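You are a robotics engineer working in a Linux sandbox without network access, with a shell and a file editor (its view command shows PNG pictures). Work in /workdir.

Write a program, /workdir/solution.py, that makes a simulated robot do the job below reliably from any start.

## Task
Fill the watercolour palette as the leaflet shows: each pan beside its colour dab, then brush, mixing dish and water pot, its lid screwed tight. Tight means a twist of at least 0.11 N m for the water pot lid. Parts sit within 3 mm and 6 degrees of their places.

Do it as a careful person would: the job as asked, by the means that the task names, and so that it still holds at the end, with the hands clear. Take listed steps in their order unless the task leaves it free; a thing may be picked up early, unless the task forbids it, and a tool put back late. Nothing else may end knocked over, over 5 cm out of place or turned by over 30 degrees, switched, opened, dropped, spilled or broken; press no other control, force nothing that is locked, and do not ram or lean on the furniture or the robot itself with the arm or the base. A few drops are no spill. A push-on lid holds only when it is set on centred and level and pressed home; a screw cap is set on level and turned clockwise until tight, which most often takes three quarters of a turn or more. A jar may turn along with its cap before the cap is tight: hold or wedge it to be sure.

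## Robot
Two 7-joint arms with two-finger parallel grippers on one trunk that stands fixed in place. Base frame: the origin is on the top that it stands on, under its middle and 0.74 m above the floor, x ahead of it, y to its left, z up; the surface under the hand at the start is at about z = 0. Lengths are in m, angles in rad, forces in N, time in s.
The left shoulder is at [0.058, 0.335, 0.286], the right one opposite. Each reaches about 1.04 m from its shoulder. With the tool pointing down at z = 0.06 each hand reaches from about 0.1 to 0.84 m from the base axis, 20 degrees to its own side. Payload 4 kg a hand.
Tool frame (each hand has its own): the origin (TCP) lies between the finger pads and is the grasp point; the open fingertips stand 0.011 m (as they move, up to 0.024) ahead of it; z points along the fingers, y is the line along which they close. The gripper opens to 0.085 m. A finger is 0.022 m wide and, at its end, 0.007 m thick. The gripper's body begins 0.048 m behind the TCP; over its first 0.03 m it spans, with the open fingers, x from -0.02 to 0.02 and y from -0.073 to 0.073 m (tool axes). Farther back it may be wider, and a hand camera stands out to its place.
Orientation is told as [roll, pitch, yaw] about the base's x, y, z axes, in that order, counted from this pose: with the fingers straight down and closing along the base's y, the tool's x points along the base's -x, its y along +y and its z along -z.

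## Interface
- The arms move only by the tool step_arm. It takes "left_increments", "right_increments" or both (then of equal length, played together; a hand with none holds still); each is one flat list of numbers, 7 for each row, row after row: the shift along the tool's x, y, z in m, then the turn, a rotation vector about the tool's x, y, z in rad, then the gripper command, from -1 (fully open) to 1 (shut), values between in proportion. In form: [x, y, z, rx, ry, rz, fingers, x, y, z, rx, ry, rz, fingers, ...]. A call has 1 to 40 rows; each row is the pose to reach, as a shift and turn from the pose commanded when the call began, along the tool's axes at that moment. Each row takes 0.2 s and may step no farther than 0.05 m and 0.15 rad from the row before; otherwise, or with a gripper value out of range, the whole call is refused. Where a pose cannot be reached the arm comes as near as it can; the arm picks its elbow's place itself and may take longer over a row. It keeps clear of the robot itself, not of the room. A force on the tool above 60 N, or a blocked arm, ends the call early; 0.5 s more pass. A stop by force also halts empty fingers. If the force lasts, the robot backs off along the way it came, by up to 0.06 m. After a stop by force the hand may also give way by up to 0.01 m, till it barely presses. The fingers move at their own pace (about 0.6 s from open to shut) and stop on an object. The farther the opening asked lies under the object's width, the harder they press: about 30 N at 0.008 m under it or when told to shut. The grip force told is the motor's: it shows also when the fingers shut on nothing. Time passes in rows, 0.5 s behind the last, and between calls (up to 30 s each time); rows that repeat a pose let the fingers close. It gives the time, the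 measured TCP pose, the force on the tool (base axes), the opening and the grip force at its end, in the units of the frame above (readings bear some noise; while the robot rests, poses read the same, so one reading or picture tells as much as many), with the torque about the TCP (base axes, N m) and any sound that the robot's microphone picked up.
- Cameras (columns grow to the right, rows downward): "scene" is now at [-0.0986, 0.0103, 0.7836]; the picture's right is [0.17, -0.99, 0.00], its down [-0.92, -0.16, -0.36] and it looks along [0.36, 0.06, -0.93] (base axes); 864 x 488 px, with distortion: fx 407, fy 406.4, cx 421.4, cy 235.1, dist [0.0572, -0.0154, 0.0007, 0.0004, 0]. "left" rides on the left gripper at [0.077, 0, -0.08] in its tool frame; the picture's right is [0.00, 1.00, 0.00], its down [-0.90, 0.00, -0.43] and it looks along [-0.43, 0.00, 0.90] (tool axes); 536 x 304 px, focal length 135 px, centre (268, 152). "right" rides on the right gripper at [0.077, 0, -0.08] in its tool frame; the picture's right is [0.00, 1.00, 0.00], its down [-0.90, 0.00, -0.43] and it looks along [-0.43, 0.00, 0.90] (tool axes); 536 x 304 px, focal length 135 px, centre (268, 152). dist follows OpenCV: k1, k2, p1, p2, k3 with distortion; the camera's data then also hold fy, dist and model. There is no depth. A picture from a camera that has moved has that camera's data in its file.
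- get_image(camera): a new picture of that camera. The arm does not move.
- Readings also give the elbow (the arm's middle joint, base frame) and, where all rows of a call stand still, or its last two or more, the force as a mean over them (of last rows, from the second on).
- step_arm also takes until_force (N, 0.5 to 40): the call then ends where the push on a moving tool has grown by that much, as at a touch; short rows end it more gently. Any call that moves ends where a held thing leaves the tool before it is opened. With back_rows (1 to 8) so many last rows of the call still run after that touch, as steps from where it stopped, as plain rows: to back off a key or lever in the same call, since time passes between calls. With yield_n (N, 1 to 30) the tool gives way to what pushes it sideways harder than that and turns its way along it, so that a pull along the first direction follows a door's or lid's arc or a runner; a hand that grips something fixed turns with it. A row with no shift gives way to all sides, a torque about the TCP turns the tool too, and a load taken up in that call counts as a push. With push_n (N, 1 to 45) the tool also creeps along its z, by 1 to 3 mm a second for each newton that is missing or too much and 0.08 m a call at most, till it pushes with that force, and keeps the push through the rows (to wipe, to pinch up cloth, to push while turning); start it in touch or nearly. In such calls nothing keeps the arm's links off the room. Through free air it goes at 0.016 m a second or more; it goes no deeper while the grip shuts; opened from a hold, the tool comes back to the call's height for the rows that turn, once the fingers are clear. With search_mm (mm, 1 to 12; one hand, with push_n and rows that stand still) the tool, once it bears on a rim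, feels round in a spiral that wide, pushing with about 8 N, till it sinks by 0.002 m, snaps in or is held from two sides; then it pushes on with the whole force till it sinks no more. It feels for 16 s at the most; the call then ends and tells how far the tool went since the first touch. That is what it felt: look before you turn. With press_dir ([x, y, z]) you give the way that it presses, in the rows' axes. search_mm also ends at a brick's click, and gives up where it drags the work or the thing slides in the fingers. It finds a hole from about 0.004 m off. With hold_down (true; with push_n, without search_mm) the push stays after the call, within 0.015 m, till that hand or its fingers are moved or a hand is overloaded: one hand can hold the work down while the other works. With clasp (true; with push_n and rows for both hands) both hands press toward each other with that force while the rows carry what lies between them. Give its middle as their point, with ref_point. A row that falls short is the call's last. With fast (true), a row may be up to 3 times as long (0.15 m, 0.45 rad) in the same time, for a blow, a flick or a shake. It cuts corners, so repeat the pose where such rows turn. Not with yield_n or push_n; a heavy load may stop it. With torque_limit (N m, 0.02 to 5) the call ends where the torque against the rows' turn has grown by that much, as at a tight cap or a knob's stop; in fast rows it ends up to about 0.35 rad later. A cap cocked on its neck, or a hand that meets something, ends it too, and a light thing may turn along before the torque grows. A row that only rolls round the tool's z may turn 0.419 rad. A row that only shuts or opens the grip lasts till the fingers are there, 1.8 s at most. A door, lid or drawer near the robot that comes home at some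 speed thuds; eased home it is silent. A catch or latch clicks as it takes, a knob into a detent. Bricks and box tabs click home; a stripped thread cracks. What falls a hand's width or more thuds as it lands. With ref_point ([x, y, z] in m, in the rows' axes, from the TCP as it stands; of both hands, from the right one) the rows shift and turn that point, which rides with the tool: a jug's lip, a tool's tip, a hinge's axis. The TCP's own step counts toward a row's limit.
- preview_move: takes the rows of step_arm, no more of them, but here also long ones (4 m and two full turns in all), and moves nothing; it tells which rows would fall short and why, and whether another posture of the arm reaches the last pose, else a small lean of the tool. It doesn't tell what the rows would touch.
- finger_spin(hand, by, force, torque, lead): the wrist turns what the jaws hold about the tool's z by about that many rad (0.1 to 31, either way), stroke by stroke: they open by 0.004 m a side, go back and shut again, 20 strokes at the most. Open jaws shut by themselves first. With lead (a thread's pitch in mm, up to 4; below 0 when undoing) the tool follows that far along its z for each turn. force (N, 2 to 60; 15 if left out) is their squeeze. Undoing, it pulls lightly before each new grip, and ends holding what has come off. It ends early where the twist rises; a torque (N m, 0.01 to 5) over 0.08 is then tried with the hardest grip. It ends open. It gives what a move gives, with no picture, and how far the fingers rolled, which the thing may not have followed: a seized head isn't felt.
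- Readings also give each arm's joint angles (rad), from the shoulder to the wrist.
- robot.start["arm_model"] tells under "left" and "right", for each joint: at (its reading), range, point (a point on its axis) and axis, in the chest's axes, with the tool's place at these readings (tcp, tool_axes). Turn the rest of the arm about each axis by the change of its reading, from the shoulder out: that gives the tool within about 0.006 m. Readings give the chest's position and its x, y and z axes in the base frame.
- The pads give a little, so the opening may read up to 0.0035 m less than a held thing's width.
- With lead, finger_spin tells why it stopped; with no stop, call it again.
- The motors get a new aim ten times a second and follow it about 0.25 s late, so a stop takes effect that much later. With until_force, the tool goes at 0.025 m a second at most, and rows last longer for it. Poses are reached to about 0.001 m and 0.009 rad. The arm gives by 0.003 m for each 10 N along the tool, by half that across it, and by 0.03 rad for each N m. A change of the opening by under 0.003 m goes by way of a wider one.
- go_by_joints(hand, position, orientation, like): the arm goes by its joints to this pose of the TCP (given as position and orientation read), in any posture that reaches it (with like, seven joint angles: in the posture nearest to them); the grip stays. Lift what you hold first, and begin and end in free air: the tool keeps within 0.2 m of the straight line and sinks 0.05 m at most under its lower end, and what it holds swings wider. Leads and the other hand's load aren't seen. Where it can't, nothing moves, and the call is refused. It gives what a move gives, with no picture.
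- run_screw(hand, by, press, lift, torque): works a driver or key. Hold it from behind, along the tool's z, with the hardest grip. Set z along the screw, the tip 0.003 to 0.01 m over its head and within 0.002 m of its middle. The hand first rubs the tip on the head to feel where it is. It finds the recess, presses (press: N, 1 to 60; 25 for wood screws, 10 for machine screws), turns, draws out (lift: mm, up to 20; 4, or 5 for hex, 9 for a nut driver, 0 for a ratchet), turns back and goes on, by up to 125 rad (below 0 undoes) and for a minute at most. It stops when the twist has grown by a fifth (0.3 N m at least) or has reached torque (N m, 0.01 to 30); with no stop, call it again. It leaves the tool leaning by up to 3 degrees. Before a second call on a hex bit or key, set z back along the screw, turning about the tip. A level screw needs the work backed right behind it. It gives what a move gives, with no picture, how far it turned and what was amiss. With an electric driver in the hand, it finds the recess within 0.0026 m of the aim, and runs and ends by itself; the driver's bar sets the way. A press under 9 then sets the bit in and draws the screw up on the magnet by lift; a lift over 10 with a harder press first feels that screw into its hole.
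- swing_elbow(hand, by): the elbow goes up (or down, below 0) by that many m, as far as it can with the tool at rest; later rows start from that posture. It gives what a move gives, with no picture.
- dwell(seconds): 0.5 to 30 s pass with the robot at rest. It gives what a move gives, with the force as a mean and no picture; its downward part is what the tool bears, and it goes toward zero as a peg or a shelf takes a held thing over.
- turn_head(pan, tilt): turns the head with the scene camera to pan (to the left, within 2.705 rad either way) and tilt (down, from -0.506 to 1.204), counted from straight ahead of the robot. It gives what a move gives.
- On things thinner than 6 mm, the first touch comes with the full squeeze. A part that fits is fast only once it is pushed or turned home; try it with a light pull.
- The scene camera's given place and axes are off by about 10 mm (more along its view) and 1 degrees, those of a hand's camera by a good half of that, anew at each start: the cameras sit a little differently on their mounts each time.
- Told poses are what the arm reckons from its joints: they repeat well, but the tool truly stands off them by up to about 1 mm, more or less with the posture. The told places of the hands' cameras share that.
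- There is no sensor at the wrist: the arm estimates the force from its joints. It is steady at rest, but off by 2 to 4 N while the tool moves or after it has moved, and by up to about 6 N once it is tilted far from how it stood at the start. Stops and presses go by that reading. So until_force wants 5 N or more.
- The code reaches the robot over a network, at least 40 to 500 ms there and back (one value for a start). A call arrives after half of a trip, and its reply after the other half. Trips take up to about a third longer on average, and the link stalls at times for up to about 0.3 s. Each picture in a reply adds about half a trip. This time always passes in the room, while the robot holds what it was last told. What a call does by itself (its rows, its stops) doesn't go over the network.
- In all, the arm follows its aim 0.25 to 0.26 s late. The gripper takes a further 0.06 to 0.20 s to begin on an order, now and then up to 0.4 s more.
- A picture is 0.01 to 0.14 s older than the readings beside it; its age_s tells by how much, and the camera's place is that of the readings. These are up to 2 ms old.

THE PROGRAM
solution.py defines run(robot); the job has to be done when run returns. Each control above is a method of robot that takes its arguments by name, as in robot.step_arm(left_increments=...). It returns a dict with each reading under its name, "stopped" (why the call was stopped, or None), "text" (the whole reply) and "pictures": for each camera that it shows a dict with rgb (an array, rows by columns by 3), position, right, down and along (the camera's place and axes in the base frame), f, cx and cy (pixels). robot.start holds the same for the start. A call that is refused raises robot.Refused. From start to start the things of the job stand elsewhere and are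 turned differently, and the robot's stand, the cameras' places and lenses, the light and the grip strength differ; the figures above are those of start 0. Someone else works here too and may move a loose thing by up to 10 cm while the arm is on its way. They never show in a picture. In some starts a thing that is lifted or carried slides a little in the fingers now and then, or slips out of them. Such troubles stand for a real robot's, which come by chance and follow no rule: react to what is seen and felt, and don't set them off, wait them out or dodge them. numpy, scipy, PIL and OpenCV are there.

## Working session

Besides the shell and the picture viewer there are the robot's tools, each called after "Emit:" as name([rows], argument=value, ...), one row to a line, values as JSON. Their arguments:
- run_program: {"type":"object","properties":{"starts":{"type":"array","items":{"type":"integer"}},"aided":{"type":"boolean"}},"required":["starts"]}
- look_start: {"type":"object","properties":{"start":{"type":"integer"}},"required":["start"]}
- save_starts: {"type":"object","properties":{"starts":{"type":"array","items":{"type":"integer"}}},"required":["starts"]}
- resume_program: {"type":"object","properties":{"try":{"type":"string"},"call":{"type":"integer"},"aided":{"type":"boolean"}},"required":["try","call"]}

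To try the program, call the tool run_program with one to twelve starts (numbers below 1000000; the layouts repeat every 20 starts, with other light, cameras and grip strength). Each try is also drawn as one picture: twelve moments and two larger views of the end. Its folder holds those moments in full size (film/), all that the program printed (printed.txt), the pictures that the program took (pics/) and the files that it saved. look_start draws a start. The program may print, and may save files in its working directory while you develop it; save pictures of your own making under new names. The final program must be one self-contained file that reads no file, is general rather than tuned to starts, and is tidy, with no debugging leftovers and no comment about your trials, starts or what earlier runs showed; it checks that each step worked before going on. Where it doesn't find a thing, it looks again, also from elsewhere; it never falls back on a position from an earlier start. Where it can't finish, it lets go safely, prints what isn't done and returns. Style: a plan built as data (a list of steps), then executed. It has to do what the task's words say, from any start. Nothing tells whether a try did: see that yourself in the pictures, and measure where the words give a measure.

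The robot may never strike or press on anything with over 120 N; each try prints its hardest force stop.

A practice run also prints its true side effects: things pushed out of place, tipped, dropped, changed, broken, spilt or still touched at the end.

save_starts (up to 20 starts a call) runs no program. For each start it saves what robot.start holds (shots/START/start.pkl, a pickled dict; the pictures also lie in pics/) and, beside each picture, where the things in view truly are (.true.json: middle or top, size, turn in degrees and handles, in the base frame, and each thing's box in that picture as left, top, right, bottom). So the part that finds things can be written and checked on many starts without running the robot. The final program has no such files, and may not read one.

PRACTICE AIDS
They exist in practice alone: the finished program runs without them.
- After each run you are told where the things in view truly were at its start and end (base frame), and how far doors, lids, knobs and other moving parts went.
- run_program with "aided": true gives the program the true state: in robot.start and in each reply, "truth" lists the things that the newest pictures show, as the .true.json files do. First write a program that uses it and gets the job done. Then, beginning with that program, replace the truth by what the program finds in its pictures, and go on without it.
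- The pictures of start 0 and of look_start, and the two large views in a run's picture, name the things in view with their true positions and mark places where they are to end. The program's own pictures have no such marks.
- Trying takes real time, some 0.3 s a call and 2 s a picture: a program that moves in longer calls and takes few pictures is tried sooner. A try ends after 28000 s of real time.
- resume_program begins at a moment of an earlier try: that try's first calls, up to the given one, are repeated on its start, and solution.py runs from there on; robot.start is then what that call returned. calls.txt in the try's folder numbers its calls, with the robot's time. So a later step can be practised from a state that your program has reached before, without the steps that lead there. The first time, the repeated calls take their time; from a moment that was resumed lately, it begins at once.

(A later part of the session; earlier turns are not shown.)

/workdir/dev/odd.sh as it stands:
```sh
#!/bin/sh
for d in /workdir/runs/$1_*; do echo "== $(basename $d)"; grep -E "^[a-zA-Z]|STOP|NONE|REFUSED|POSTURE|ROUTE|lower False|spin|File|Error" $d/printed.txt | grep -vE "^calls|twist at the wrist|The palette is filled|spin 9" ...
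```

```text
                                                                                                                                                                                                                                                                                                                                                                                                                                                                                                                                                                                                                                                                                                                                                                                                                                                                                                                                                                                                                                                                                                                                                                                                                                                                                                                                                                                                                                                                                                                                                                                                                                                                                                                                                                                                                                                                                                                                                                                                                                                                                                                                                                                                                                                                                                                                                                                                                                                                                   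                                                                          
calls 488 sim 961.6 real 1439 cpu 175

start 123: the program ran to its end; ended at 932 s after 425 calls; force stops 0; side effects: none; picture: runs/024_start123/film.png
truly, at the start (base frame, m): paint pan middle [0.532, 0.283, 0.006], turned 27.0 degrees; paint pan middle [0.286, 0.196, 0.012], turned -38.0 degrees; paint pan middle [0.142, -0.155, 0.006], turned 80.0 degrees; paint pan middle [0.331, 0.297, 0.012], turned -179.0 degrees; paint pan middle [0.229, 0.319, 0.012], turned 161.0 degrees; paint pan middle [0.26, -0.356, 0.012], turned 32.0 degrees; paint pan middle [0.371, 0.239, 0.012], turned 2.0 degrees; paint pan middle [0.449, 0.184, 0.012], turned 58.0 degrees; paint pan middle [0.28, 0.252, 0.012], turned -18.0 degrees; paint pan middle [0.256, -0.281, 0.012], turned -118.0 degrees; paint pan middle [0.367, 0.382, 0.012], turned -136.0 degrees; paint pan middle [0.605, 0.286, 0.006], turned 138.0 degrees; pocket brush middle [0.418, -0.287, 0.018], turned -95.0 degrees; square water pot middle [0.345, -0.196, 0.024], turned -95.0 degrees; mixing dish middle [0.312, -0.337, 0.014], turned 175.0 degrees; water pot lid middle [0.357, -0.253, 0.012], turned 177.0 degrees
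truly, at the end (base frame, m): paint pan middle [0.341, 0.095, 0.024], turned 91.0 degrees; paint pan middle [0.341, 0.072, 0.024], turned -90.0 degrees; paint pan middle [0.341, 0.048, 0.024], turned 90.0 degrees; paint pan middle [0.341, 0.025, 0.024], turned -90.0 degrees; paint pan middle [0.341, 0.002, 0.024], turned -90.0 degrees; paint pan middle [0.341, -0.022, 0.024], turned 90.0 degrees; paint pan middle [0.279, 0.095, 0.024], turned 90.0 degrees; paint pan middle [0.279, 0.072, 0.024], turned -90.0 degrees; paint pan middle [0.279, 0.048, 0.024], turned -90.0 degrees; paint pan middle [0.279, 0.025, 0.024], turned -90.0 degrees; paint pan middle [0.279, 0.001, 0.024], turned -90.0 degrees; paint pan middle [0.279, -0.021, 0.024], turned 90.0 degrees; pocket brush middle [0.31, 0.028, 0.03], turned -90.0 degrees; square water pot middle [0.342, -0.077, 0.036], turned -91.0 degrees; mixing dish middle [0.279, -0.077, 0.026], turned -141.0 degrees; water pot lid middle [0.342, -0.077, 0.053], turned 22.0 degrees
                                                                                                                                                                                                                                                                                                                                                                                                                                                                                                                                                                                                                                                                                                                                                                                                                                                                                                                                                                                                                                                                                                                                                                                                                                                                                                                                                                                                                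                                                                                                                                                                                                                                                                                                                                                                                                                                                                                                                                                                                                                                                                                                                                                                                                                                                                                                                                                                                                                                                                                                                                             
calls 425 sim 932.3 real 1308 cpu 111

start 124: the program ran to its end; ended at 796 s after 434 calls; force stops 0; side effects: none; picture: runs/024_start124/film.png
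truly, at the start (base frame, m): paint pan middle [0.426, 0.277, 0.006], turned 114.0 degrees; paint pan middle [0.099, 0.22, 0.006], turned -2.0 degrees; paint pan middle [0.216, -0.205, 0.012], turned 24.0 degrees; paint pan middle [0.339, 0.325, 0.012], turned -35.0 degrees; paint pan middle [0.173, 0.421, 0.012], turned -63.0 degrees; paint pan middle [0.15, -0.286, 0.01], turned 140.0 degrees; paint pan middle [0.303, 0.231, 0.012], turned -164.0 degrees; paint pan middle [0.358, 0.253, 0.012], turned -99.0 degrees; paint pan middle [0.228, 0.346, 0.012], turned 134.0 degrees; paint pan middle [0.078, -0.163, 0.006], turned -123.0 degrees; paint pan middle [0.282, 0.376, 0.012], turned -96.0 degrees; paint pan middle [0.416, 0.366, 0.009], turned 65.0 degrees; pocket brush middle [0.365, -0.247, 0.018], turned -88.0 degrees; square water pot middle [0.312, -0.141, 0.024], turned 171.0 degrees; mixing dish middle [0.304, -0.311, 0.014], turned -4.0 degrees; water pot lid middle [0.285, -0.237, 0.012], turned -88.0 degrees
truly, at the end (base frame, m): paint pan middle [0.293, 0.145, 0.024], turned 89.0 degrees; paint pan middle [0.292, 0.121, 0.024], turned 90.0 degrees; paint pan middle [0.292, 0.098, 0.024], turned 89.0 degrees; paint pan middle [0.292, 0.075, 0.024], turned -92.0 degrees; paint pan middle [0.291, 0.051, 0.024], turned -90.0 degrees; paint pan middle [0.292, 0.028, 0.024], turned -91.0 degrees; paint pan middle [0.231, 0.145, 0.024], turned 89.0 degrees; paint pan middle [0.23, 0.122, 0.024], turned -91.0 degrees; paint pan middle [0.23, 0.099, 0.024], turned 89.0 degrees; paint pan middle [0.229, 0.075, 0.024], turned -91.0 degrees; paint pan middle [0.229, 0.052, 0.024], turned -91.0 degrees; paint pan middle [0.229, 0.029, 0.024], turned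 -91.0 degrees; pocket brush middle [0.261, 0.077, 0.03], turned -91.0 degrees; square water pot middle [0.292, -0.027, 0.036], turned 180.0 degrees; mixing dish middle [0.228, -0.027, 0.026], turned 1.0 degrees; water pot lid middle [0.292, -0.027, 0.053], turned 111.0 degrees
                                                                                                                                                                                                                                                                                                                                                                                                                                                                                                                                                                                                                                                                                                                                                                                                                                                                                                                                                                                                                                                                                                                                                                                                                                                                                                                                                                                                                                                                                                                                                                                                                                                                                                                                                                                                                                                                                                                                                                                                                                                                                                                                                                                                         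                                                                                                                                                                                                                                                                                                                                                    
calls 434 sim 796.0 real 1210 cpu 118

start 125: the program ran to its end; ended at 1210 s after 634 calls; force stops 0; side effects: none; picture: runs/024_start125/film.png
truly, at the start (base frame, m): paint pan middle [0.388, 0.433, 0.012], turned 46.0 degrees; paint pan middle [0.21, 0.25, 0.006], turned -168.0 degrees; paint pan middle [0.141, -0.081, 0.006], turned 134.0 degrees; paint pan middle [0.305, 0.399, 0.012], turned -59.0 degrees; paint pan middle [0.079, -0.108, 0.006], turned 159.0 degrees; paint pan middle [0.274, 0.324, 0.012], turned 78.0 degrees; paint pan middle [0.444, 0.361, 0.012], turned -134.0 degrees; paint pan middle [0.254, 0.377, 0.012], turned -134.0 degrees; paint pan middle [0.193, -0.123, 0.009], turned 139.0 degrees; paint pan middle [0.323, 0.518, 0.012], turned -60.0 degrees; paint pan middle [0.433, 0.476, 0.012], turned -73.0 degrees; pocket brush middle [0.413, -0.135, 0.018], turned -90.0 degrees; square water pot middle [0.282, -0.059, 0.024], turned 33.0 degrees; mixing dish middle [0.291, -0.293, 0.008], turned -113.0 degrees; water pot lid middle [0.301, -0.147, 0.012], turned -46.0 degrees; paint parts board middle [0.33, 0.425, 0.005], turned -90.0 degrees
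truly, at the end (base frame, m): paint pan middle [0.341, 0.245, 0.024], turned -90.0 degrees; paint pan middle [0.341, 0.222, 0.024], turned 90.0 degrees; paint pan middle [0.341, 0.199, 0.024], turned 90.0 degrees; paint pan middle [0.341, 0.175, 0.024], turned -90.0 degrees; paint pan middle [0.341, 0.152, 0.024], turned -90.0 degrees; paint pan middle [0.341, 0.129, 0.024], turned 90.0 degrees; paint pan middle [0.279, 0.245, 0.024], turned -90.0 degrees; paint pan middle [0.279, 0.222, 0.024], turned -90.0 degrees; paint pan middle [0.278, 0.198, 0.024], turned 90.0 degrees; paint pan middle [0.278, 0.176, 0.024], turned 90.0 degrees; paint pan middle [0.278, 0.152, 0.024], turned -90.0 degrees; paint pan middle [0.279, 0.129, 0.024], turned -90.0 degrees; pocket brush middle [0.31, 0.178, 0.03], turned -89.0 degrees; square water pot middle [0.342, 0.073, 0.036], turned 90.0 degrees; mixing dish middle [0.278, 0.073, 0.026], turned -106.0 degrees; water pot lid middle [0.342, 0.073, 0.053], turned 149.0 degrees
                                                                                                                                                                                                                                                                                                                                                                                                                                                                                                                                                                                                                                                                                                                                                                                                                                                                                                                                                                                                                                                                                                                                                                                                                                                                                                                                                                                                                     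                                                                                                                                                                                                                                                                                                                                                                                                                                                                                                                                                                                                                                                                                                                                                                                                                                                                                                                                                                                                                                                                                                                                       
calls 634 sim 1210.0 real 1784 cpu 206

start 126: the program ran to its end; ended at 856 s after 446 calls; force stops 0; side effects: none; picture: runs/024_start126/film.png
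truly, at the start (base frame, m): paint pan middle [0.446, 0.397, 0.012], turned -162.0 degrees; paint pan middle [0.164, 0.288, 0.006], turned -29.0 degrees; paint pan middle [0.177, -0.022, 0.006], turned -174.0 degrees; paint pan middle [0.34, 0.429, 0.012], turned 30.0 degrees; paint pan middle [0.271, -0.287, 0.006], turned -76.0 degrees; paint pan middle [0.32, 0.31, 0.012], turned 92.0 degrees; paint pan middle [0.389, 0.313, 0.012], turned -174.0 degrees; paint pan middle [0.153, 0.419, 0.006], turned 80.0 degrees; paint pan middle [0.18, -0.118, 0.006], turned -94.0 degrees; paint pan middle [0.283, 0.475, 0.012], turned 117.0 degrees; paint pan middle [0.387, 0.47, 0.012], turned -174.0 degrees; pocket brush middle [0.416, -0.125, 0.018], turned -89.0 degrees; square water pot middle [0.355, -0.027, 0.024], turned -113.0 degrees; mixing dish middle [0.408, -0.3, 0.008], turned 64.0 degrees; water pot lid middle [0.307, -0.142, 0.012], turned -162.0 degrees; paint parts board middle [0.333, -0.116, 0.01], turned -89.0 degrees
truly, at the end (base frame, m): paint pan middle [0.341, 0.245, 0.024], turned 90.0 degrees; paint pan middle [0.341, 0.221, 0.024], turned -90.0 degrees; paint pan middle [0.341, 0.199, 0.024], turned 90.0 degrees; paint pan middle [0.341, 0.175, 0.024], turned -90.0 degrees; paint pan middle [0.341, 0.152, 0.024], turned -90.0 degrees; paint pan middle [0.341, 0.128, 0.024], turned -90.0 degrees; paint pan middle [0.279, 0.245, 0.024], turned 90.0 degrees; paint pan middle [0.279, 0.221, 0.024], turned -90.0 degrees; paint pan middle [0.279, 0.199, 0.024], turned -90.0 degrees; paint pan middle [0.279, 0.175, 0.024], turned -90.0 degrees; paint pan middle [0.278, 0.152, 0.024], turned 90.0 degrees; paint pan middle [0.279, 0.129, 0.024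], turned 90.0 degrees; pocket brush middle [0.31, 0.177, 0.03], turned -90.0 degrees; square water pot middle [0.342, 0.073, 0.036], turned -90.0 degrees; mixing dish middle [0.278, 0.073, 0.026], turned 117.0 degrees; water pot lid middle [0.342, 0.073, 0.053], turned 36.0 degrees
                                                                                                                                                                                                                                                                                                                                                                                                                                                                                                                                                                                                                                                                                                                                                                                                                                                                                                                                                                                                                                                                                                                                                                                                                                                                                                                                                                                                                                                                                                                                                                                                                                                                                                                                                                                                                                                                                                                                                                                                                                                                                                                                                                                                    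                                                                                                                                                                                                                                                                                                                                                         
calls 446 sim 856.4 real 1303 cpu 127

start 127: the program ran to its end; ended at 692 s after 365 calls; force stops 0; side effects: none; picture: runs/024_start127/film.png
truly, at the start (base frame, m): paint pan middle [0.463, 0.214, 0.012], turned -104.0 degrees; paint pan middle [0.209, 0.127, 0.01], turned 134.0 degrees; paint pan middle [0.241, -0.223, 0.012], turned 1.0 degrees; paint pan middle [0.311, 0.207, 0.012], turned 50.0 degrees; paint pan middle [0.104, 0.218, 0.006], turned 165.0 degrees; paint pan middle [0.312, -0.405, 0.012], turned 19.0 degrees; paint pan middle [0.377, 0.112, 0.012], turned 77.0 degrees; paint pan middle [0.456, 0.154, 0.012], turned -101.0 degrees; paint pan middle [0.266, 0.247, 0.012], turned 112.0 degrees; paint pan middle [0.184, -0.241, 0.006], turned 45.0 degrees; paint pan middle [0.351, 0.314, 0.012], turned 63.0 degrees; paint pan middle [0.46, 0.302, 0.012], turned -1.0 degrees; pocket brush middle [0.439, -0.322, 0.018], turned -90.0 degrees; square water pot middle [0.359, -0.237, 0.024], turned -90.0 degrees; mixing dish middle [0.359, -0.384, 0.014], turned -90.0 degrees; water pot lid middle [0.36, -0.293, 0.012], turned -93.0 degrees
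truly, at the end (base frame, m): paint pan middle [0.342, 0.045, 0.024], turned -91.0 degrees; paint pan middle [0.342, 0.022, 0.024], turned 89.0 degrees; paint pan middle [0.342, -0.001, 0.024], turned 90.0 degrees; paint pan middle [0.341, -0.025, 0.024], turned 89.0 degrees; paint pan middle [0.341, -0.048, 0.024], turned 90.0 degrees; paint pan middle [0.341, -0.072, 0.024], turned 90.0 degrees; paint pan middle [0.279, 0.045, 0.024], turned 89.0 degrees; paint pan middle [0.279, 0.021, 0.024], turned -90.0 degrees; paint pan middle [0.279, -0.001, 0.024], turned 90.0 degrees; paint pan middle [0.279, -0.025, 0.024], turned 89.0 degrees; paint pan middle [0.279, -0.048, 0.024], turned 90.0 degrees; paint pan middle [0.278, -0.071, 0.024], turned -90.0 degrees; pocket brush middle [0.31, -0.023, 0.03], turned -91.0 degrees; square water pot middle [0.342, -0.127, 0.036], turned -89.0 degrees; mixing dish middle [0.277, -0.127, 0.026], turned -31.0 degrees; water pot lid middle [0.342, -0.127, 0.053], turned 111.0 degrees
                                                                                                                                                                                                                                                                                                                                                                                                                                                                                                                                                                                                                                                                                                                                                                                                                                                                                                                                                                                                                                                                                                                                                                                                                                                                                                                                                                                                             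                                                                                                                                                                                                                                                                                                                                                                                                                                                                                                                                                                                                                                                                                                                                                                                                                                                                                                                                                                                                                                                                                                                                                 
calls 365 sim 692.3 real 1099 cpu 96

start 128: the program ran to its end; ended at 765 s after 387 calls; force stops 0; side effects: none; picture: runs/024_start128/film.png
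truly, at the start (base frame, m): paint pan middle [0.441, 0.32, 0.012], turned -23.0 degrees; paint pan middle [0.221, 0.284, 0.012], turned -132.0 degrees; paint pan middle [0.304, -0.164, 0.012], turned 115.0 degrees; paint pan middle [0.33, 0.325, 0.012], turned -81.0 degrees; paint pan middle [0.262, 0.383, 0.012], turned 52.0 degrees; paint pan middle [0.119, -0.195, 0.006], turned -85.0 degrees; paint pan middle [0.376, 0.288, 0.012], turned 81.0 degrees; paint pan middle [0.431, 0.139, 0.006], turned 172.0 degrees; paint pan middle [0.252, 0.325, 0.012], turned -81.0 degrees; paint pan middle [0.2, -0.195, 0.006], turned -142.0 degrees; paint pan middle [0.323, 0.408, 0.012], turned -2.0 degrees; paint pan middle [0.519, 0.368, 0.006], turned -15.0 degrees; pocket brush middle [0.426, -0.266, 0.018], turned -95.0 degrees; square water pot middle [0.385, -0.171, 0.024], turned 39.0 degrees; mixing dish middle [0.357, -0.307, 0.014], turned 87.0 degrees; water pot lid middle [0.348, -0.245, 0.012], turned -95.0 degrees
truly, at the end (base frame, m): paint pan middle [0.341, 0.145, 0.024], turned -90.0 degrees; paint pan middle [0.341, 0.121, 0.024], turned 90.0 degrees; paint pan middle [0.341, 0.098, 0.024], turned 90.0 degrees; paint pan middle [0.341, 0.075, 0.024], turned 90.0 degrees; paint pan middle [0.341, 0.051, 0.024], turned 90.0 degrees; paint pan middle [0.341, 0.029, 0.024], turned -90.0 degrees; paint pan middle [0.279, 0.145, 0.024], turned -90.0 degrees; paint pan middle [0.279, 0.121, 0.024], turned -90.0 degrees; paint pan middle [0.278, 0.099, 0.024], turned 90.0 degrees; paint pan middle [0.279, 0.075, 0.024], turned -90.0 degrees; paint pan middle [0.279, 0.052, 0.024], turned -90.0 degrees; paint pan middle [0.279, 0.028, 0.024], turned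 -89.0 degrees; pocket brush middle [0.309, 0.078, 0.03], turned -90.0 degrees; square water pot middle [0.342, -0.027, 0.036], turned 91.0 degrees; mixing dish middle [0.278, -0.028, 0.026], turned 85.0 degrees; water pot lid middle [0.342, -0.027, 0.053], turned 122.0 degrees
                                                                                                                                                                                                                                                                                                                                                                                                                                                                                                                                                                                                                                                                                                                                                                                                                                                                                                                                                                                                                                                                                                                                                                                                                                                                                                                                                                                                                                                                                                                                                                                                                                                                                                                                                                                                                                                                                                                                                                                                                                                                                                                                                                                                         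                                                                                                                                                                                                                                                                                                                                                    
calls 387 sim 765.3 real 1151 cpu 105

start 129: the program ran to its end; ended at 806 s after 438 calls; force stops 0; side effects: none; picture: runs/024_start129/film.png
truly, at the start (base frame, m): paint pan middle [0.408, 0.425, 0.012], turned -93.0 degrees; paint pan middle [0.195, 0.303, 0.006], turned 1.0 degrees; paint pan middle [0.225, -0.083, 0.012], turned -149.0 degrees; paint pan middle [0.277, 0.419, 0.012], turned -165.0 degrees; paint pan middle [0.088, -0.146, 0.006], turned 179.0 degrees; paint pan middle [0.269, 0.341, 0.012], turned 172.0 degrees; paint pan middle [0.442, 0.379, 0.012], turned 139.0 degrees; paint pan middle [0.163, 0.503, 0.006], turned -171.0 degrees; paint pan middle [0.22, -0.176, 0.012], turned 67.0 degrees; paint pan middle [0.31, 0.485, 0.012], turned -101.0 degrees; paint pan middle [0.386, 0.478, 0.012], turned 120.0 degrees; pocket brush middle [0.415, -0.154, 0.018], turned -84.0 degrees; square water pot middle [0.314, -0.061, 0.024], turned 133.0 degrees; mixing dish middle [0.366, -0.237, 0.014], turned -156.0 degrees; water pot lid middle [0.374, -0.139, 0.012], turned -2.0 degrees; palette leaflet middle [0.592, 0.044, 0.133], turned -88.0 degrees
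truly, at the end (base frame, m): paint pan middle [0.341, 0.244, 0.024], turned -90.0 degrees; paint pan middle [0.341, 0.221, 0.024], turned -90.0 degrees; paint pan middle [0.341, 0.199, 0.024], turned -90.0 degrees; paint pan middle [0.341, 0.175, 0.024], turned 90.0 degrees; paint pan middle [0.341, 0.152, 0.024], turned 90.0 degrees; paint pan middle [0.341, 0.128, 0.024], turned -90.0 degrees; paint pan middle [0.279, 0.245, 0.024], turned 90.0 degrees; paint pan middle [0.279, 0.221, 0.024], turned 90.0 degrees; paint pan middle [0.279, 0.198, 0.024], turned 90.0 degrees; paint pan middle [0.279, 0.175, 0.024], turned 90.0 degrees; paint pan middle [0.279, 0.151, 0.024], turned -90.0 degrees; paint pan middle [0.279, 0.129, 0.024], turned 90.0 degrees; pocket brush middle [0.31, 0.178, 0.03], turned -90.0 degrees; square water pot middle [0.342, 0.073, 0.036], turned 179.0 degrees; mixing dish middle [0.278, 0.072, 0.026], turned -147.0 degrees; water pot lid middle [0.342, 0.073, 0.053], turned -175.0 degrees
                                                                                                                                                                                                                                                                                                                                                                                                                                                                                                                                                                                                                                                                                                                                                                                                                                                                                                                                                                                                                                                                                                                                                                                                                                                                                                                                                                                                                     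                                                                                                                                                                                                                                                                                                                                                                                                                                                                                                                                                                                                                                                                                                                                                                                                                                                                                                                                                                                                                                                                                                                                        
calls 438 sim 805.9 real 1214 cpu 114

start 130: the program ran to its end; ended at 856 s after 430 calls; force stops 0; side effects: none; picture: runs/024_start130/film.png
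truly, at the start (base frame, m): paint pan middle [0.402, 0.285, 0.012], turned 176.0 degrees; paint pan middle [0.127, 0.238, 0.006], turned 94.0 degrees; paint pan middle [0.149, -0.095, 0.006], turned -11.0 degrees; paint pan middle [0.327, 0.295, 0.012], turned 90.0 degrees; paint pan middle [0.275, 0.465, 0.006], turned 72.0 degrees; paint pan middle [0.152, -0.349, 0.006], turned 141.0 degrees; paint pan middle [0.292, 0.227, 0.012], turned 108.0 degrees; paint pan middle [0.368, 0.234, 0.012], turned -160.0 degrees; paint pan middle [0.212, 0.305, 0.012], turned -75.0 degrees; paint pan middle [0.242, -0.181, 0.012], turned -179.0 degrees; paint pan middle [0.355, 0.386, 0.012], turned -81.0 degrees; paint pan middle [0.463, 0.406, 0.006], turned -167.0 degrees; pocket brush middle [0.413, -0.235, 0.018], turned -90.0 degrees; square water pot middle [0.333, -0.15, 0.024], turned -90.0 degrees; mixing dish middle [0.264, -0.305, 0.014], turned 41.0 degrees; water pot lid middle [0.339, -0.207, 0.012], turned 171.0 degrees
truly, at the end (base frame, m): paint pan middle [0.341, 0.144, 0.024], turned -90.0 degrees; paint pan middle [0.341, 0.122, 0.024], turned 90.0 degrees; paint pan middle [0.341, 0.099, 0.024], turned 90.0 degrees; paint pan middle [0.341, 0.075, 0.024], turned -91.0 degrees; paint pan middle [0.341, 0.051, 0.024], turned 90.0 degrees; paint pan middle [0.341, 0.029, 0.024], turned 90.0 degrees; paint pan middle [0.279, 0.145, 0.024], turned 90.0 degrees; paint pan middle [0.279, 0.121, 0.024], turned -90.0 degrees; paint pan middle [0.279, 0.098, 0.024], turned -90.0 degrees; paint pan middle [0.279, 0.075, 0.024], turned 90.0 degrees; paint pan middle [0.279, 0.051, 0.024], turned -90.0 degrees; paint pan middle [0.279, 0.029, 0.024], turned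 90.0 degrees; pocket brush middle [0.31, 0.077, 0.03], turned -90.0 degrees; square water pot middle [0.342, -0.027, 0.036], turned -88.0 degrees; mixing dish middle [0.279, -0.027, 0.026], turned 55.0 degrees; water pot lid middle [0.342, -0.027, 0.053], turned 10.0 degrees
                                                                                                                                                                                                                                                                                                                                                                                                                                                                                                                                                                                                                                                                                                                                                                                                                                                                                                                                                                                                                                                                                                                                                                                                                                                                                                                                                                                                                                                                                                                                                                                                                                                                                                                                                                                                                                                                                                                                                                                                                                                                                                                                                                                                           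                                                                                                                                                                                                                                                                                                                                                  
calls 430 sim 856.0 real 1232 cpu 105

start 131: the program ran to its end; ended at 899 s after 414 calls; force stops 0; side effects: none; picture: runs/024_start131/film.png
truly, at the start (base frame, m): paint pan middle [0.337, 0.386, 0.012], turned 51.0 degrees; paint pan middle [0.156, 0.255, 0.011], turned 38.0 degrees; paint pan middle [0.164, -0.109, 0.012], turned -75.0 degrees; paint pan middle [0.278, 0.362, 0.012], turned -78.0 degrees; paint pan middle [0.038, 0.45, 0.006], turned -119.0 degrees; paint pan middle [0.054, -0.21, 0.006], turned -130.0 degrees; paint pan middle [0.255, 0.285, 0.012], turned 13.0 degrees; paint pan middle [0.329, 0.277, 0.012], turned -47.0 degrees; paint pan middle [0.147, 0.301, 0.01], turned 76.0 degrees; paint pan middle [0.228, -0.208, 0.012], turned 160.0 degrees; paint pan middle [0.227, 0.415, 0.012], turned 74.0 degrees; paint pan middle [0.353, 0.438, 0.012], turned -90.0 degrees; pocket brush middle [0.363, -0.185, 0.018], turned -90.0 degrees; square water pot middle [0.278, -0.084, 0.024], turned 48.0 degrees; mixing dish middle [0.429, -0.386, 0.008], turned 34.0 degrees; water pot lid middle [0.291, -0.153, 0.012], turned 156.0 degrees
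truly, at the end (base frame, m): paint pan middle [0.291, 0.195, 0.024], turned 90.0 degrees; paint pan middle [0.291, 0.171, 0.024], turned -90.0 degrees; paint pan middle [0.291, 0.148, 0.024], turned -90.0 degrees; paint pan middle [0.291, 0.124, 0.024], turned 90.0 degrees; paint pan middle [0.291, 0.102, 0.024], turned 90.0 degrees; paint pan middle [0.291, 0.079, 0.024], turned 90.0 degrees; paint pan middle [0.229, 0.195, 0.024], turned -90.0 degrees; paint pan middle [0.229, 0.171, 0.024], turned -90.0 degrees; paint pan middle [0.229, 0.148, 0.024], turned 90.0 degrees; paint pan middle [0.229, 0.125, 0.024], turned 90.0 degrees; paint pan middle [0.228, 0.101, 0.024], turned 90.0 degrees; paint pan middle [0.229, 0.079, 0.024], turned 90.0 degrees; pocket brush middle [0.26, 0.128, 0.03], turned -90.0 degrees; square water pot middle [0.292, 0.023, 0.036], turned -1.0 degrees; mixing dish middle [0.228, 0.023, 0.026], turned 95.0 degrees; water pot lid middle [0.292, 0.023, 0.053], turned -11.0 degrees
                                                                                                                                                                                                                                                                                                                                                                                                                                                                                                                                                                                                                                                                                                                                                                                                                                                                                                                                                                                                                                                                                                                                                                                                                                                                                                                                                                                                                          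                                                                                                                                                                                                                                                                                                                                                                                                                                                                                                                                                                                                                                                                                                                                                                                                                                                                                                                                                                                                                                                                                                                                   
calls 414 sim 898.4 real 1302 cpu 118
```

```bash
cd /workdir; dev/odd.sh 024 170 22; grep -c "The palette is filled" runs/024_*/printed.txt
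```

```text
== 024_start119
  [248 450s] measure black NONE at [332.5 397.   12. ] y174 t0.0| err [ 2.5 -0.   0. ] y-1 true t0
  [289 516s] STOP stopped in row 7 (left hand): the held thing left the tool []
put black: stopped in row 7 (left hand): the held thing left the tool
== 024_start122
  [260 462s] measure black NONE at [330.4 392.3  12. ] y180 t0.0| err [ 1.4 -0.7  0. ] y4 true t0
  [299 557s] measure black NONE at [534.3 -96.1   6.1] y-91 t0.7| err [ 193.3 -125.1  -17.9] y-1 true t0
put black: gone
  [307 578s] measure black NONE at [ 273.6 -223.1   14.6] y61 t20.8| err [ -67.4 -252.1   -9.4] y-29 true t0
  [321 605s] measure black NONE at [230.8 -77.1   6.3] y2 t1.9| err [ -48.2 -128.1  -17.7] y2 true t0
  [350 686s] measure black NONE at [ 285.  -253.9   16.9] y-36 t40.4| err [ -56.  -282.9   -7.1] y-36 true t0
  [355 696s] measure black NONE at [329.  -63.   28.3] y-8 t145.2| err [-12.  -92.    4.3] y-8 true t0
== 024_start123
  [111 264s] measure ochre NONE at [280.8 252.4  12. ] y72 t0.0| err [ 5.8 58.4 -0. ] y10 true t0
  [115 274s] measure ochre NONE at [280.8 252.4  12. ] y72 t0.0| err [ 5.8 58.4 -0. ] y10 true t0
  [130 314s] measure ochre NONE at [280.8 252.4  12. ] y72 t0.0| err [ 5.8 58.4 -0. ] y10 true t0
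put purple: the fingers met something on the way down
  [138 332s] measure ochre NONE at [280.8 252.4  12. ] y72 t0.0| err [ 5.8 58.4 -0. ] y10 true t0
  [258 553s] measure ochre NONE at [280.8 252.4  12. ] y72 t0.0| err [ 5.8 58.4 -0. ] y10 true t0
put ochre: gone
== 024_start124
== 024_start125
put brown: it slipped out of the fingers
  [345 631s] STOP stopped in row 1 (left hand): the held thing left the tool []
put dish: the palette has moved
  [529 962s] measure dish NONE at [278.2  73.   25.5] y45 t0.0| err [-0.8  0.  -0.5] y-29 true t0
put dish: gone
  [568 1031s] STOP stopped in row 10 (left hand): the held thing left the tool []
put lid: stopped in row 10 (left hand): the held thing left the tool
  [599 1138s] measure black NONE at [278.3 129.1  24. ] y-0 t0.0| err [  0.3 -22.9   0. ] y-0 true t0
  [603 1149s] measure black NONE at [278.3 129.1  24. ] y-0 t0.0| err [  0.3 -22.9   0. ] y-0 true t0
  [607 1156s] measure black NONE at [278.3 129.1  24. ] y-0 t0.0| err [  0.3 -22.9   0. ] y-0 true t0
inspect yellow orange red pink purple blue teal green ochre brown grey black brush: gone
== 024_start126
put ochre: gone
== 024_start127
== 024_start128
  [353 652s] STOP stopped in row 7 (left hand): the held thing left the tool []
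put lid: stopped in row 7 (left hand): the held thing left the tool
  [377 738s] measure dish NONE at [278.5 -26.7  25.5] y0 t0.0| err [ 0.5  1.3 -0.5] y5 true t0
== 024_start129
== 024_start130
  [164 346s] ROUTE gap -5 at 2/7 left [ 155.9 -282.8   80. ] y54 t25.3 solid [  60. -330.  143.] [ 50.  50. 168.]
  [166 348s] ROUTE gap 0 at 0/4 left [ 161.  -341.1   80. ] y49 t30.0 solid [  75.1 -347.   495.1] [ 65.   65.  242.8]
  [170 357s] ROUTE gap 1 at 0/12 left [ 162.2 -337.    80. ] y51 t30.0 solid [  75.1 -347.   495.1] [ 65.   65.  242.8]
put black: the fingers did not close on it
  [314 602s] measure black NONE at [462.9 405.    6. ] y-77 t0.0| err [-43.1  41.   -0. ] y-0 true t0
put black: gone
== 024_start131
  [115 280s] measure black NONE at [ 46.8 468.4   6. ] y150 t0.0| err [ 8.8 18.4  0. ] y-1 true t0
  [178 404s] ROUTE gap -2 at 2/13 left [  64.  -198.3   80.2] y63 t15.4 solid [  60. -330.  143.] [ 50.  50. 168.]
== 024_start134
runs/024_start119/printed.txt:1
runs/024_start122/printed.txt:1
runs/024_start123/printed.txt:1
runs/024_start124/printed.txt:1
runs/024_start125/printed.txt:1
runs/024_start126/printed.txt:1
runs/024_start127/printed.txt:1
runs/024_start128/printed.txt:1
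runs/024_start129/printed.txt:1
runs/024_start130/printed.txt:1
runs/024_start131/printed.txt:1
runs/024_start134/printed.txt:1
```

```bash
cd /workdir; sed -n '/\[33[0-9] /,$p' runs/024_start125/printed.txt | grep -v "held \|load " | cut -c1-150 | head -150
```

```text
  [331 608s] measure grey [278.3 151.9  23.8] y0 t0.6 c0.14  | err [ 0.3 -0.1 -0.2] y0 true t0
  [331 608s] plan brown left w30 lean0/0 play14 c1.0/2.1  0.5s
  [335 615s] measure brown [ 193.1 -123.3    8.1] y-130 t11.7 c0.11  | err [ 0.1 -0.3 -0.9] y1 true t9
  [335 615s] plan brown left w30 lean12/0 play14 c0.6/1.7  0.4s
put brown: it slipped out of the fingers
  [349 636s] measure brown [279.1 175.   23.8] y1 t6.3 c0.07  | err [ 0.1 -0.  -0.2] y1 true t0
  [349 636s] plan black left w30 lean0/0 play14 c0.8/1.3  0.2s
  [353 644s] measure black [432.5 476.   11.5] y16 t6.0 c0.00  | err [-0.5 -0.  -0.5] y-1 true t0
  [353 644s] plan black left w30 lean0/0 play14 c0.8/1.2  0.2s
  [365 664s] lower True [0.4 0.  1.5] palette [309.7 187.    0. ] y0 t0.0
  [371 672s] measure black [278.7 128.3  23.6] y0 t3.6 c0.02  | err [-0.3  0.3 -0.4] y0 true t0
  [375 680s] measure yellow [341.1 244.9  23.4] y0 t4.6 c0.07  | err [ 0.1 -0.1 -0.6] y0 true t0
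  [375 680s] measure orange [341.2 221.8  23.3] y0 t3.6 c0.10  | err [ 0.2 -0.2 -0.7] y0 true t0
  [375 680s] measure red [340.3 198.7  23.5] y1 t1.6 c0.15  | err [-0.7 -0.3 -0.5] y1 true t0
  [375 680s] measure pink [341.2 175.5  23.5] y0 t3.5 c0.08  | err [ 0.2  0.5 -0.5] y0 true t0
  [375 680s] measure purple [341.5 152.4  23.6] y0 t4.3 c0.10  | err [ 0.5  0.4 -0.4] y0 true t0
  [375 680s] measure blue [340.9 129.6  24.1] y-0 t3.8 c0.13  | err [-0.1  0.6  0.1] y-0 true t0
  [375 680s] measure teal [278.  244.8  23.4] y-0 t6.9 c0.08  | err [-0.  -0.2 -0.6] y-0 true t0
  [375 680s] measure green [278.3 221.5  23.4] y-1 t7.8 c0.19  | err [-0.7 -0.5 -0.6] y-1 true t0
  [375 680s] measure ochre [279.2 196.9  28.6] y1 t1.2 c0.21  | err [ 1.2 -2.1  2.6] y1 true t13
  [375 680s] measure brown [278.8 175.9  23.3] y-0 t5.8 c0.21  | err [-0.2  0.9 -0.7] y-0 true t0
  [375 680s] measure grey [279.  149.6  26.8] y-179 t15.3 c0.15  | err [ 1.  -2.4  2.8] y1 true t0
  [375 680s] measure black [279.  128.9  24.3] y0 t6.2 c0.08  | err [0.  0.9 0.3] y0 true t0
  [379 689s] measure ochre [278.1 200.4  25.3] y-0 t20.0 c0.11  | err [ 0.1  1.4 -0.7] y-0 true t13
  [379 689s] plan ochre left w30 lean20/0 play14 c1.3/2.2 STAGE 5.4s
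  [379 689s] plan ochre left w30 lean20/0 play14 c1.3/2.2 STAGE 5.5s
  [384 711s] measure ochre [277.7 199.7  25.5] y1 t12.4 c0.14  | err [-0.3  0.7 -0.5] y1 true t13
  [384 711s] plan ochre left w30 lean12/0 play14 c1.0/2.8  1.9s
  [392 726s] lower True [0.3 0.1 0.7] palette [309.4 186.8   0. ] y0 t0.0
  [398 734s] measure ochre [277.8 197.3  23.2] y-179 t11.5 c0.10  | err [-0.2 -0.7 -0.8] y1 true t0
  [402 740s] measure ochre [277.7 197.5  23.5] y-179 t6.4 c0.22  | err [-0.3 -0.5 -0.5] y1 true t0
  [402 740s] plan grey left w30 lean15/30 play14 c2.2/4.0 STAGE 5.5s
  [406 754s] measure grey [279.1 152.6  26. ] y-0 t8.0 c0.20  | err [1.1 1.6 2. ] y-0 true t0
  [406 754s] plan grey left w30 lean23/15 play14 c1.8/3.5 STAGE 6.5s
  [415 777s] plan grey left w30 lean0/0 play14 c0.6/2.2  0.9s
  [419 784s] measure grey [186.7  59.7   6.3] y-30 t2.0 c0.06  | err [-0.3 -0.3  0.3] y0 true t0
  [419 784s] plan grey left w30 lean0/0 play14 c0.6/2.1  1.0s
  [460 834s] lower True [-0.2 -0.3  3.8] palette [309.5 187.3   0. ] y0 t0.0
  [466 842s] measure grey [278.2 151.7  23.5] y-0 t2.9 c0.03  | err [ 0.2 -0.3 -0.5] y-0 true t0
  [466 842s] plan brush left w9 lean0/0 play14 c0.4/1.5  1.4s
  [470 851s] measure brush [ 412.1 -134.2   19.2] y0 t0.4 c0.31  | err [-0.9  0.8  1.2] y0 true t9
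  [470 851s] plan brush left w9 lean0/0 play14 c0.0/0.8  0.1s
  [479 867s] lower True [0.8 0.  2.3] palette [309.2 187.    0. ] y0 t0.0
  [485 875s] measure brush [309.9 177.5  30.7] y0 t0.4 c0.23  | err [-0.1  0.5  0.7] y0 true t9
  [485 875s] plan dish left w44 lean15/15 play14 c1.3/2.1  4.8s
  [489 888s] measure dish [ 290.8 -292.8    8.3] y-31 t0.4 c0.11  | err [-0.2  0.2  0.3] y-8 true t0
  [489 888s] plan dish left w44 lean15/15 play14 c1.3/1.8  3.5s
put dish: the palette has moved
  [507 928s] plan dish left w44 lean0/0 play14 c0.6/0.8  0.6s
  [511 934s] measure dish [454.5 224.9   7.8] y89 t1.6 c0.13  | err [-0.5 -0.1 -0.2] y-14 true t0
  [511 934s] plan dish left w44 lean0/0 play14 c0.6/0.8  0.7s
  [523 955s] lower True [ 0.4 -0.1  0.5] palette [309.4 187.    0. ] y0 t0.0
  [529 962s] measure dish NONE at [278.2  73.   25.5] y45 t0.0| err [-0.8  0.  -0.5] y-29 true t0
  [529 962s] stock 1.5s  MISSING dish
put dish: it is not where it was thought to be
  [533 973s] measure dish [278.4  73.2  25.3] y45 t0.2 c0.24  | err [-0.6  0.2 -0.7] y-29 true t0
  [533 973s] plan pot left w36 lean0/0 play14 c0.4/0.7  0.1s
  [537 980s] measure pot [282.  -58.6  23.3] y123 t2.7 c0.23  | err [-0.   0.4 -0.7] y-0 true t0
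  [537 980s] plan pot left w36 lean0/0 play14 c0.4/0.6  0.0s
  [549 1001s] lower True [ 0.3 -0.4 -0.2] palette [309.5 187.2   0. ] y0 t0.0
  [555 1008s] measure pot [340.1  74.5  36.8] y91 t4.5 c0.29  | err [-0.9  0.5  0.8] y1 true t0
  [559 1014s] measure pot [340.8  74.2  35. ] y90 t2.9 c0.16  | err [-0.2  0.2 -1. ] y0 true t0
  [559 1014s] plan lid left w34 lean0/0 play14 c0.2/0.9  0.3s
  [563 1021s] measure lid [ 301.  -146.6   10.9] y126 t7.4 c0.32  | err [ 0.   0.4 -1.1] y-8 true t0
  [563 1021s] plan lid left w34 lean0/0 play14 c0.2/0.8  0.1s
  [572 1036s] measure lid [312.6 -64.   10.1] y-89 t1.4 c0.08  | err [-0.4  0.  -1.9] y-29 true t0
  [572 1036s] plan lid left w34 lean0/0 play14 c0.2/0.8  0.1s
  [584 1056s] lower True [ 0.8 -0.2  0.7] palette [309.4 187.    0. ] y-0 t0.0
  [585 1110s] STOP the twist at the wrist rose to the torque asked for []
  [585 1110s] spin 9.425 [0.3421, 0.0733, 0.076]
  [590 1116s] measure lid [341.8  73.9  50.9] y6 t6.8 c0.28  | err [-0.2  0.9 -2.1] y37 true t0
  [594 1125s] measure dish [278.5  73.4  24.4] y2 t2.9 c0.28  | err [ 0.5  0.4 -1.6] y18 true t0
  [594 1125s] measure lid [342.   73.9  51.7] y7 t8.6 c0.23  | err [-0.   0.9 -1.3] y38 true t0
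  [599 1138s] measure yellow [341.1 244.8  24. ] y0 t5.7 c0.11  | err [ 0.1 -0.2 -0. ] y0 true t0
  [599 1138s] measure orange [340.9 221.8  23.9] y180 t3.7 c0.14  | err [-0.1 -0.2 -0.1] y-0 true t0
  [599 1138s] measure red [340.6 198.6  23.8] y-0 t4.0 c0.22  | err [-0.4 -0.4 -0.2] y-0 true t0
  [599 1138s] measure pink [340.1 178.8  27.1] y0 t19.1 c0.25  | err [-0.9  3.8  3.1] y0 true t0
  [599 1138s] measure purple [341.2 152.8  24.1] y-0 t7.5 c0.12  | err [0.2 0.8 0.1] y-0 true t0
  [599 1138s] measure blue [341.1 130.7  24.5] y-0 t14.7 c0.15  | err [0.1 1.7 0.5] y-0 true t0
  [599 1138s] measure teal [278.6 244.9  24.1] y-0 t5.1 c0.13  | err [-0.4 -0.1  0.1] y-0 true t0
  [599 1138s] measure green [278.6 221.6  24. ] y-0 t5.2 c0.14  | err [-0.4 -0.4  0. ] y-0 true t0
  [599 1138s] measure ochre [279.5 202.   27.2] y179 t19.2 c0.25  | err [1.5 4.  3.2] y-1 true t0
  [599 1138s] measure brown [278.2 175.8  24.1] y-0 t2.8 c0.09  | err [ 0.2 -0.2  0.1] y-0 true t0
  [599 1138s] measure grey [278.4 152.2  24.9] y-0 t1.9 c0.13  | err [0.4 0.2 0.9] y-0 true t0
  [599 1138s] measure black NONE at [278.3 129.1  24. ] y-0 t0.0| err [  0.3 -22.9   0. ] y-0 true t0
  [599 1138s] measure brush [309.7 177.9  29.8] y-0 t0.2 c0.33  | err [-0.3  0.9 -0.2] y-0 true t9
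  [603 1149s] measure blue [340.7 128.6  23.8] y-1 t5.6 c0.15  | err [-0.3 -0.4 -0.2] y-1 true t0
  [603 1149s] measure black NONE at [278.3 129.1  24. ] y-0 t0.0| err [  0.3 -22.9   0. ] y-0 true t0
  [607 1156s] measure black NONE at [278.3 129.1  24. ] y-0 t0.0| err [  0.3 -22.9   0. ] y-0 true t0
  [607 1156s] stock 0.5s black(172,39)3.5 MISSING
inspect yellow orange red pink purple blue teal green ochre brown grey black brush: it is not where it was thought to be
  [611 1166s] measure yellow [341.1 244.9  23.3] y-0 t5.1 c0.11  | err [ 0.1 -0.1 -0.7] y-0 true t0
  [611 1166s] measure orange [341.  221.8  23.4] y0 t4.0 c0.13  | err [-0.  -0.2 -0.6] y0 true t0
  [611 1166s] measure red [340.6 198.5  23.4] y-1 t4.4 c0.22  | err [-0.4 -0.5 -0.6] y-1 true t0
  [611 1166s] measure pink [341.3 175.4  23.2] y0 t4.0 c0.10  | err [ 0.3  0.4 -0.8] y0 true t0
  [611 1166s] measure purple [341.3 152.4  23.6] y-0 t5.1 c0.13  | err [ 0.3  0.4 -0.4] y-0 true t0
  [611 1166s] measure blue [341.  129.9  24. ] y-0 t9.9 c0.17  | err [-0.   0.9  0. ] y-0 true t0
  [611 1166s] measure teal [278.6 245.1  23.6] y-0 t4.8 c0.12  | err [-0.4  0.1 -0.4] y-0 true t0
  [611 1166s] measure green [278.5 221.7  23.5] y0 t5.7 c0.13  | err [-0.5 -0.3 -0.5] y0 true t0
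  [611 1166s] measure ochre [277.8 202.1  26.7] y-0 t20.5 c0.29  | err [-0.2  4.1  2.7] y-0 true t0
  [611 1166s] measure brown [278.2 175.8  23.7] y-0 t2.8 c0.12  | err [ 0.2 -0.2 -0.3] y-0 true t0
  [611 1166s] measure grey [278.4 152.   24.4] y-1 t1.8 c0.14  | err [ 0.4 -0.   0.4] y-1 true t0
  [611 1166s] measure brush [309.8 177.6  30. ] y-0 t0.8 c0.30  | err [-0.2  0.6 -0. ] y-0 true t9
  [611 1166s] plan black left w30 lean1/0 play14 c0.6/1.5  0.3s
  [615 1178s] measure black [172.7  39.2   6.6] y149 t5.2 c0.10  | err [-0.3  0.2  0.6] y-0 true t0
  [615 1178s] plan black left w30 lean0/0 play14 c0.6/1.2  0.1s
  [627 1196s] lower True [ 0.7 -0.6  1.6] palette [309.7 187.2   0. ] y-0 t0.0
  [633 1204s] measure black [278.3 128.1  23.5] y-179 t13.4 c0.08  | err [-0.7 -0.9 -0.5] y1 true t0
The palette is filled and the lid is tight.
                                                                                                                                                      
calls 634 sim 1210.0 real 1784 cpu 206
```

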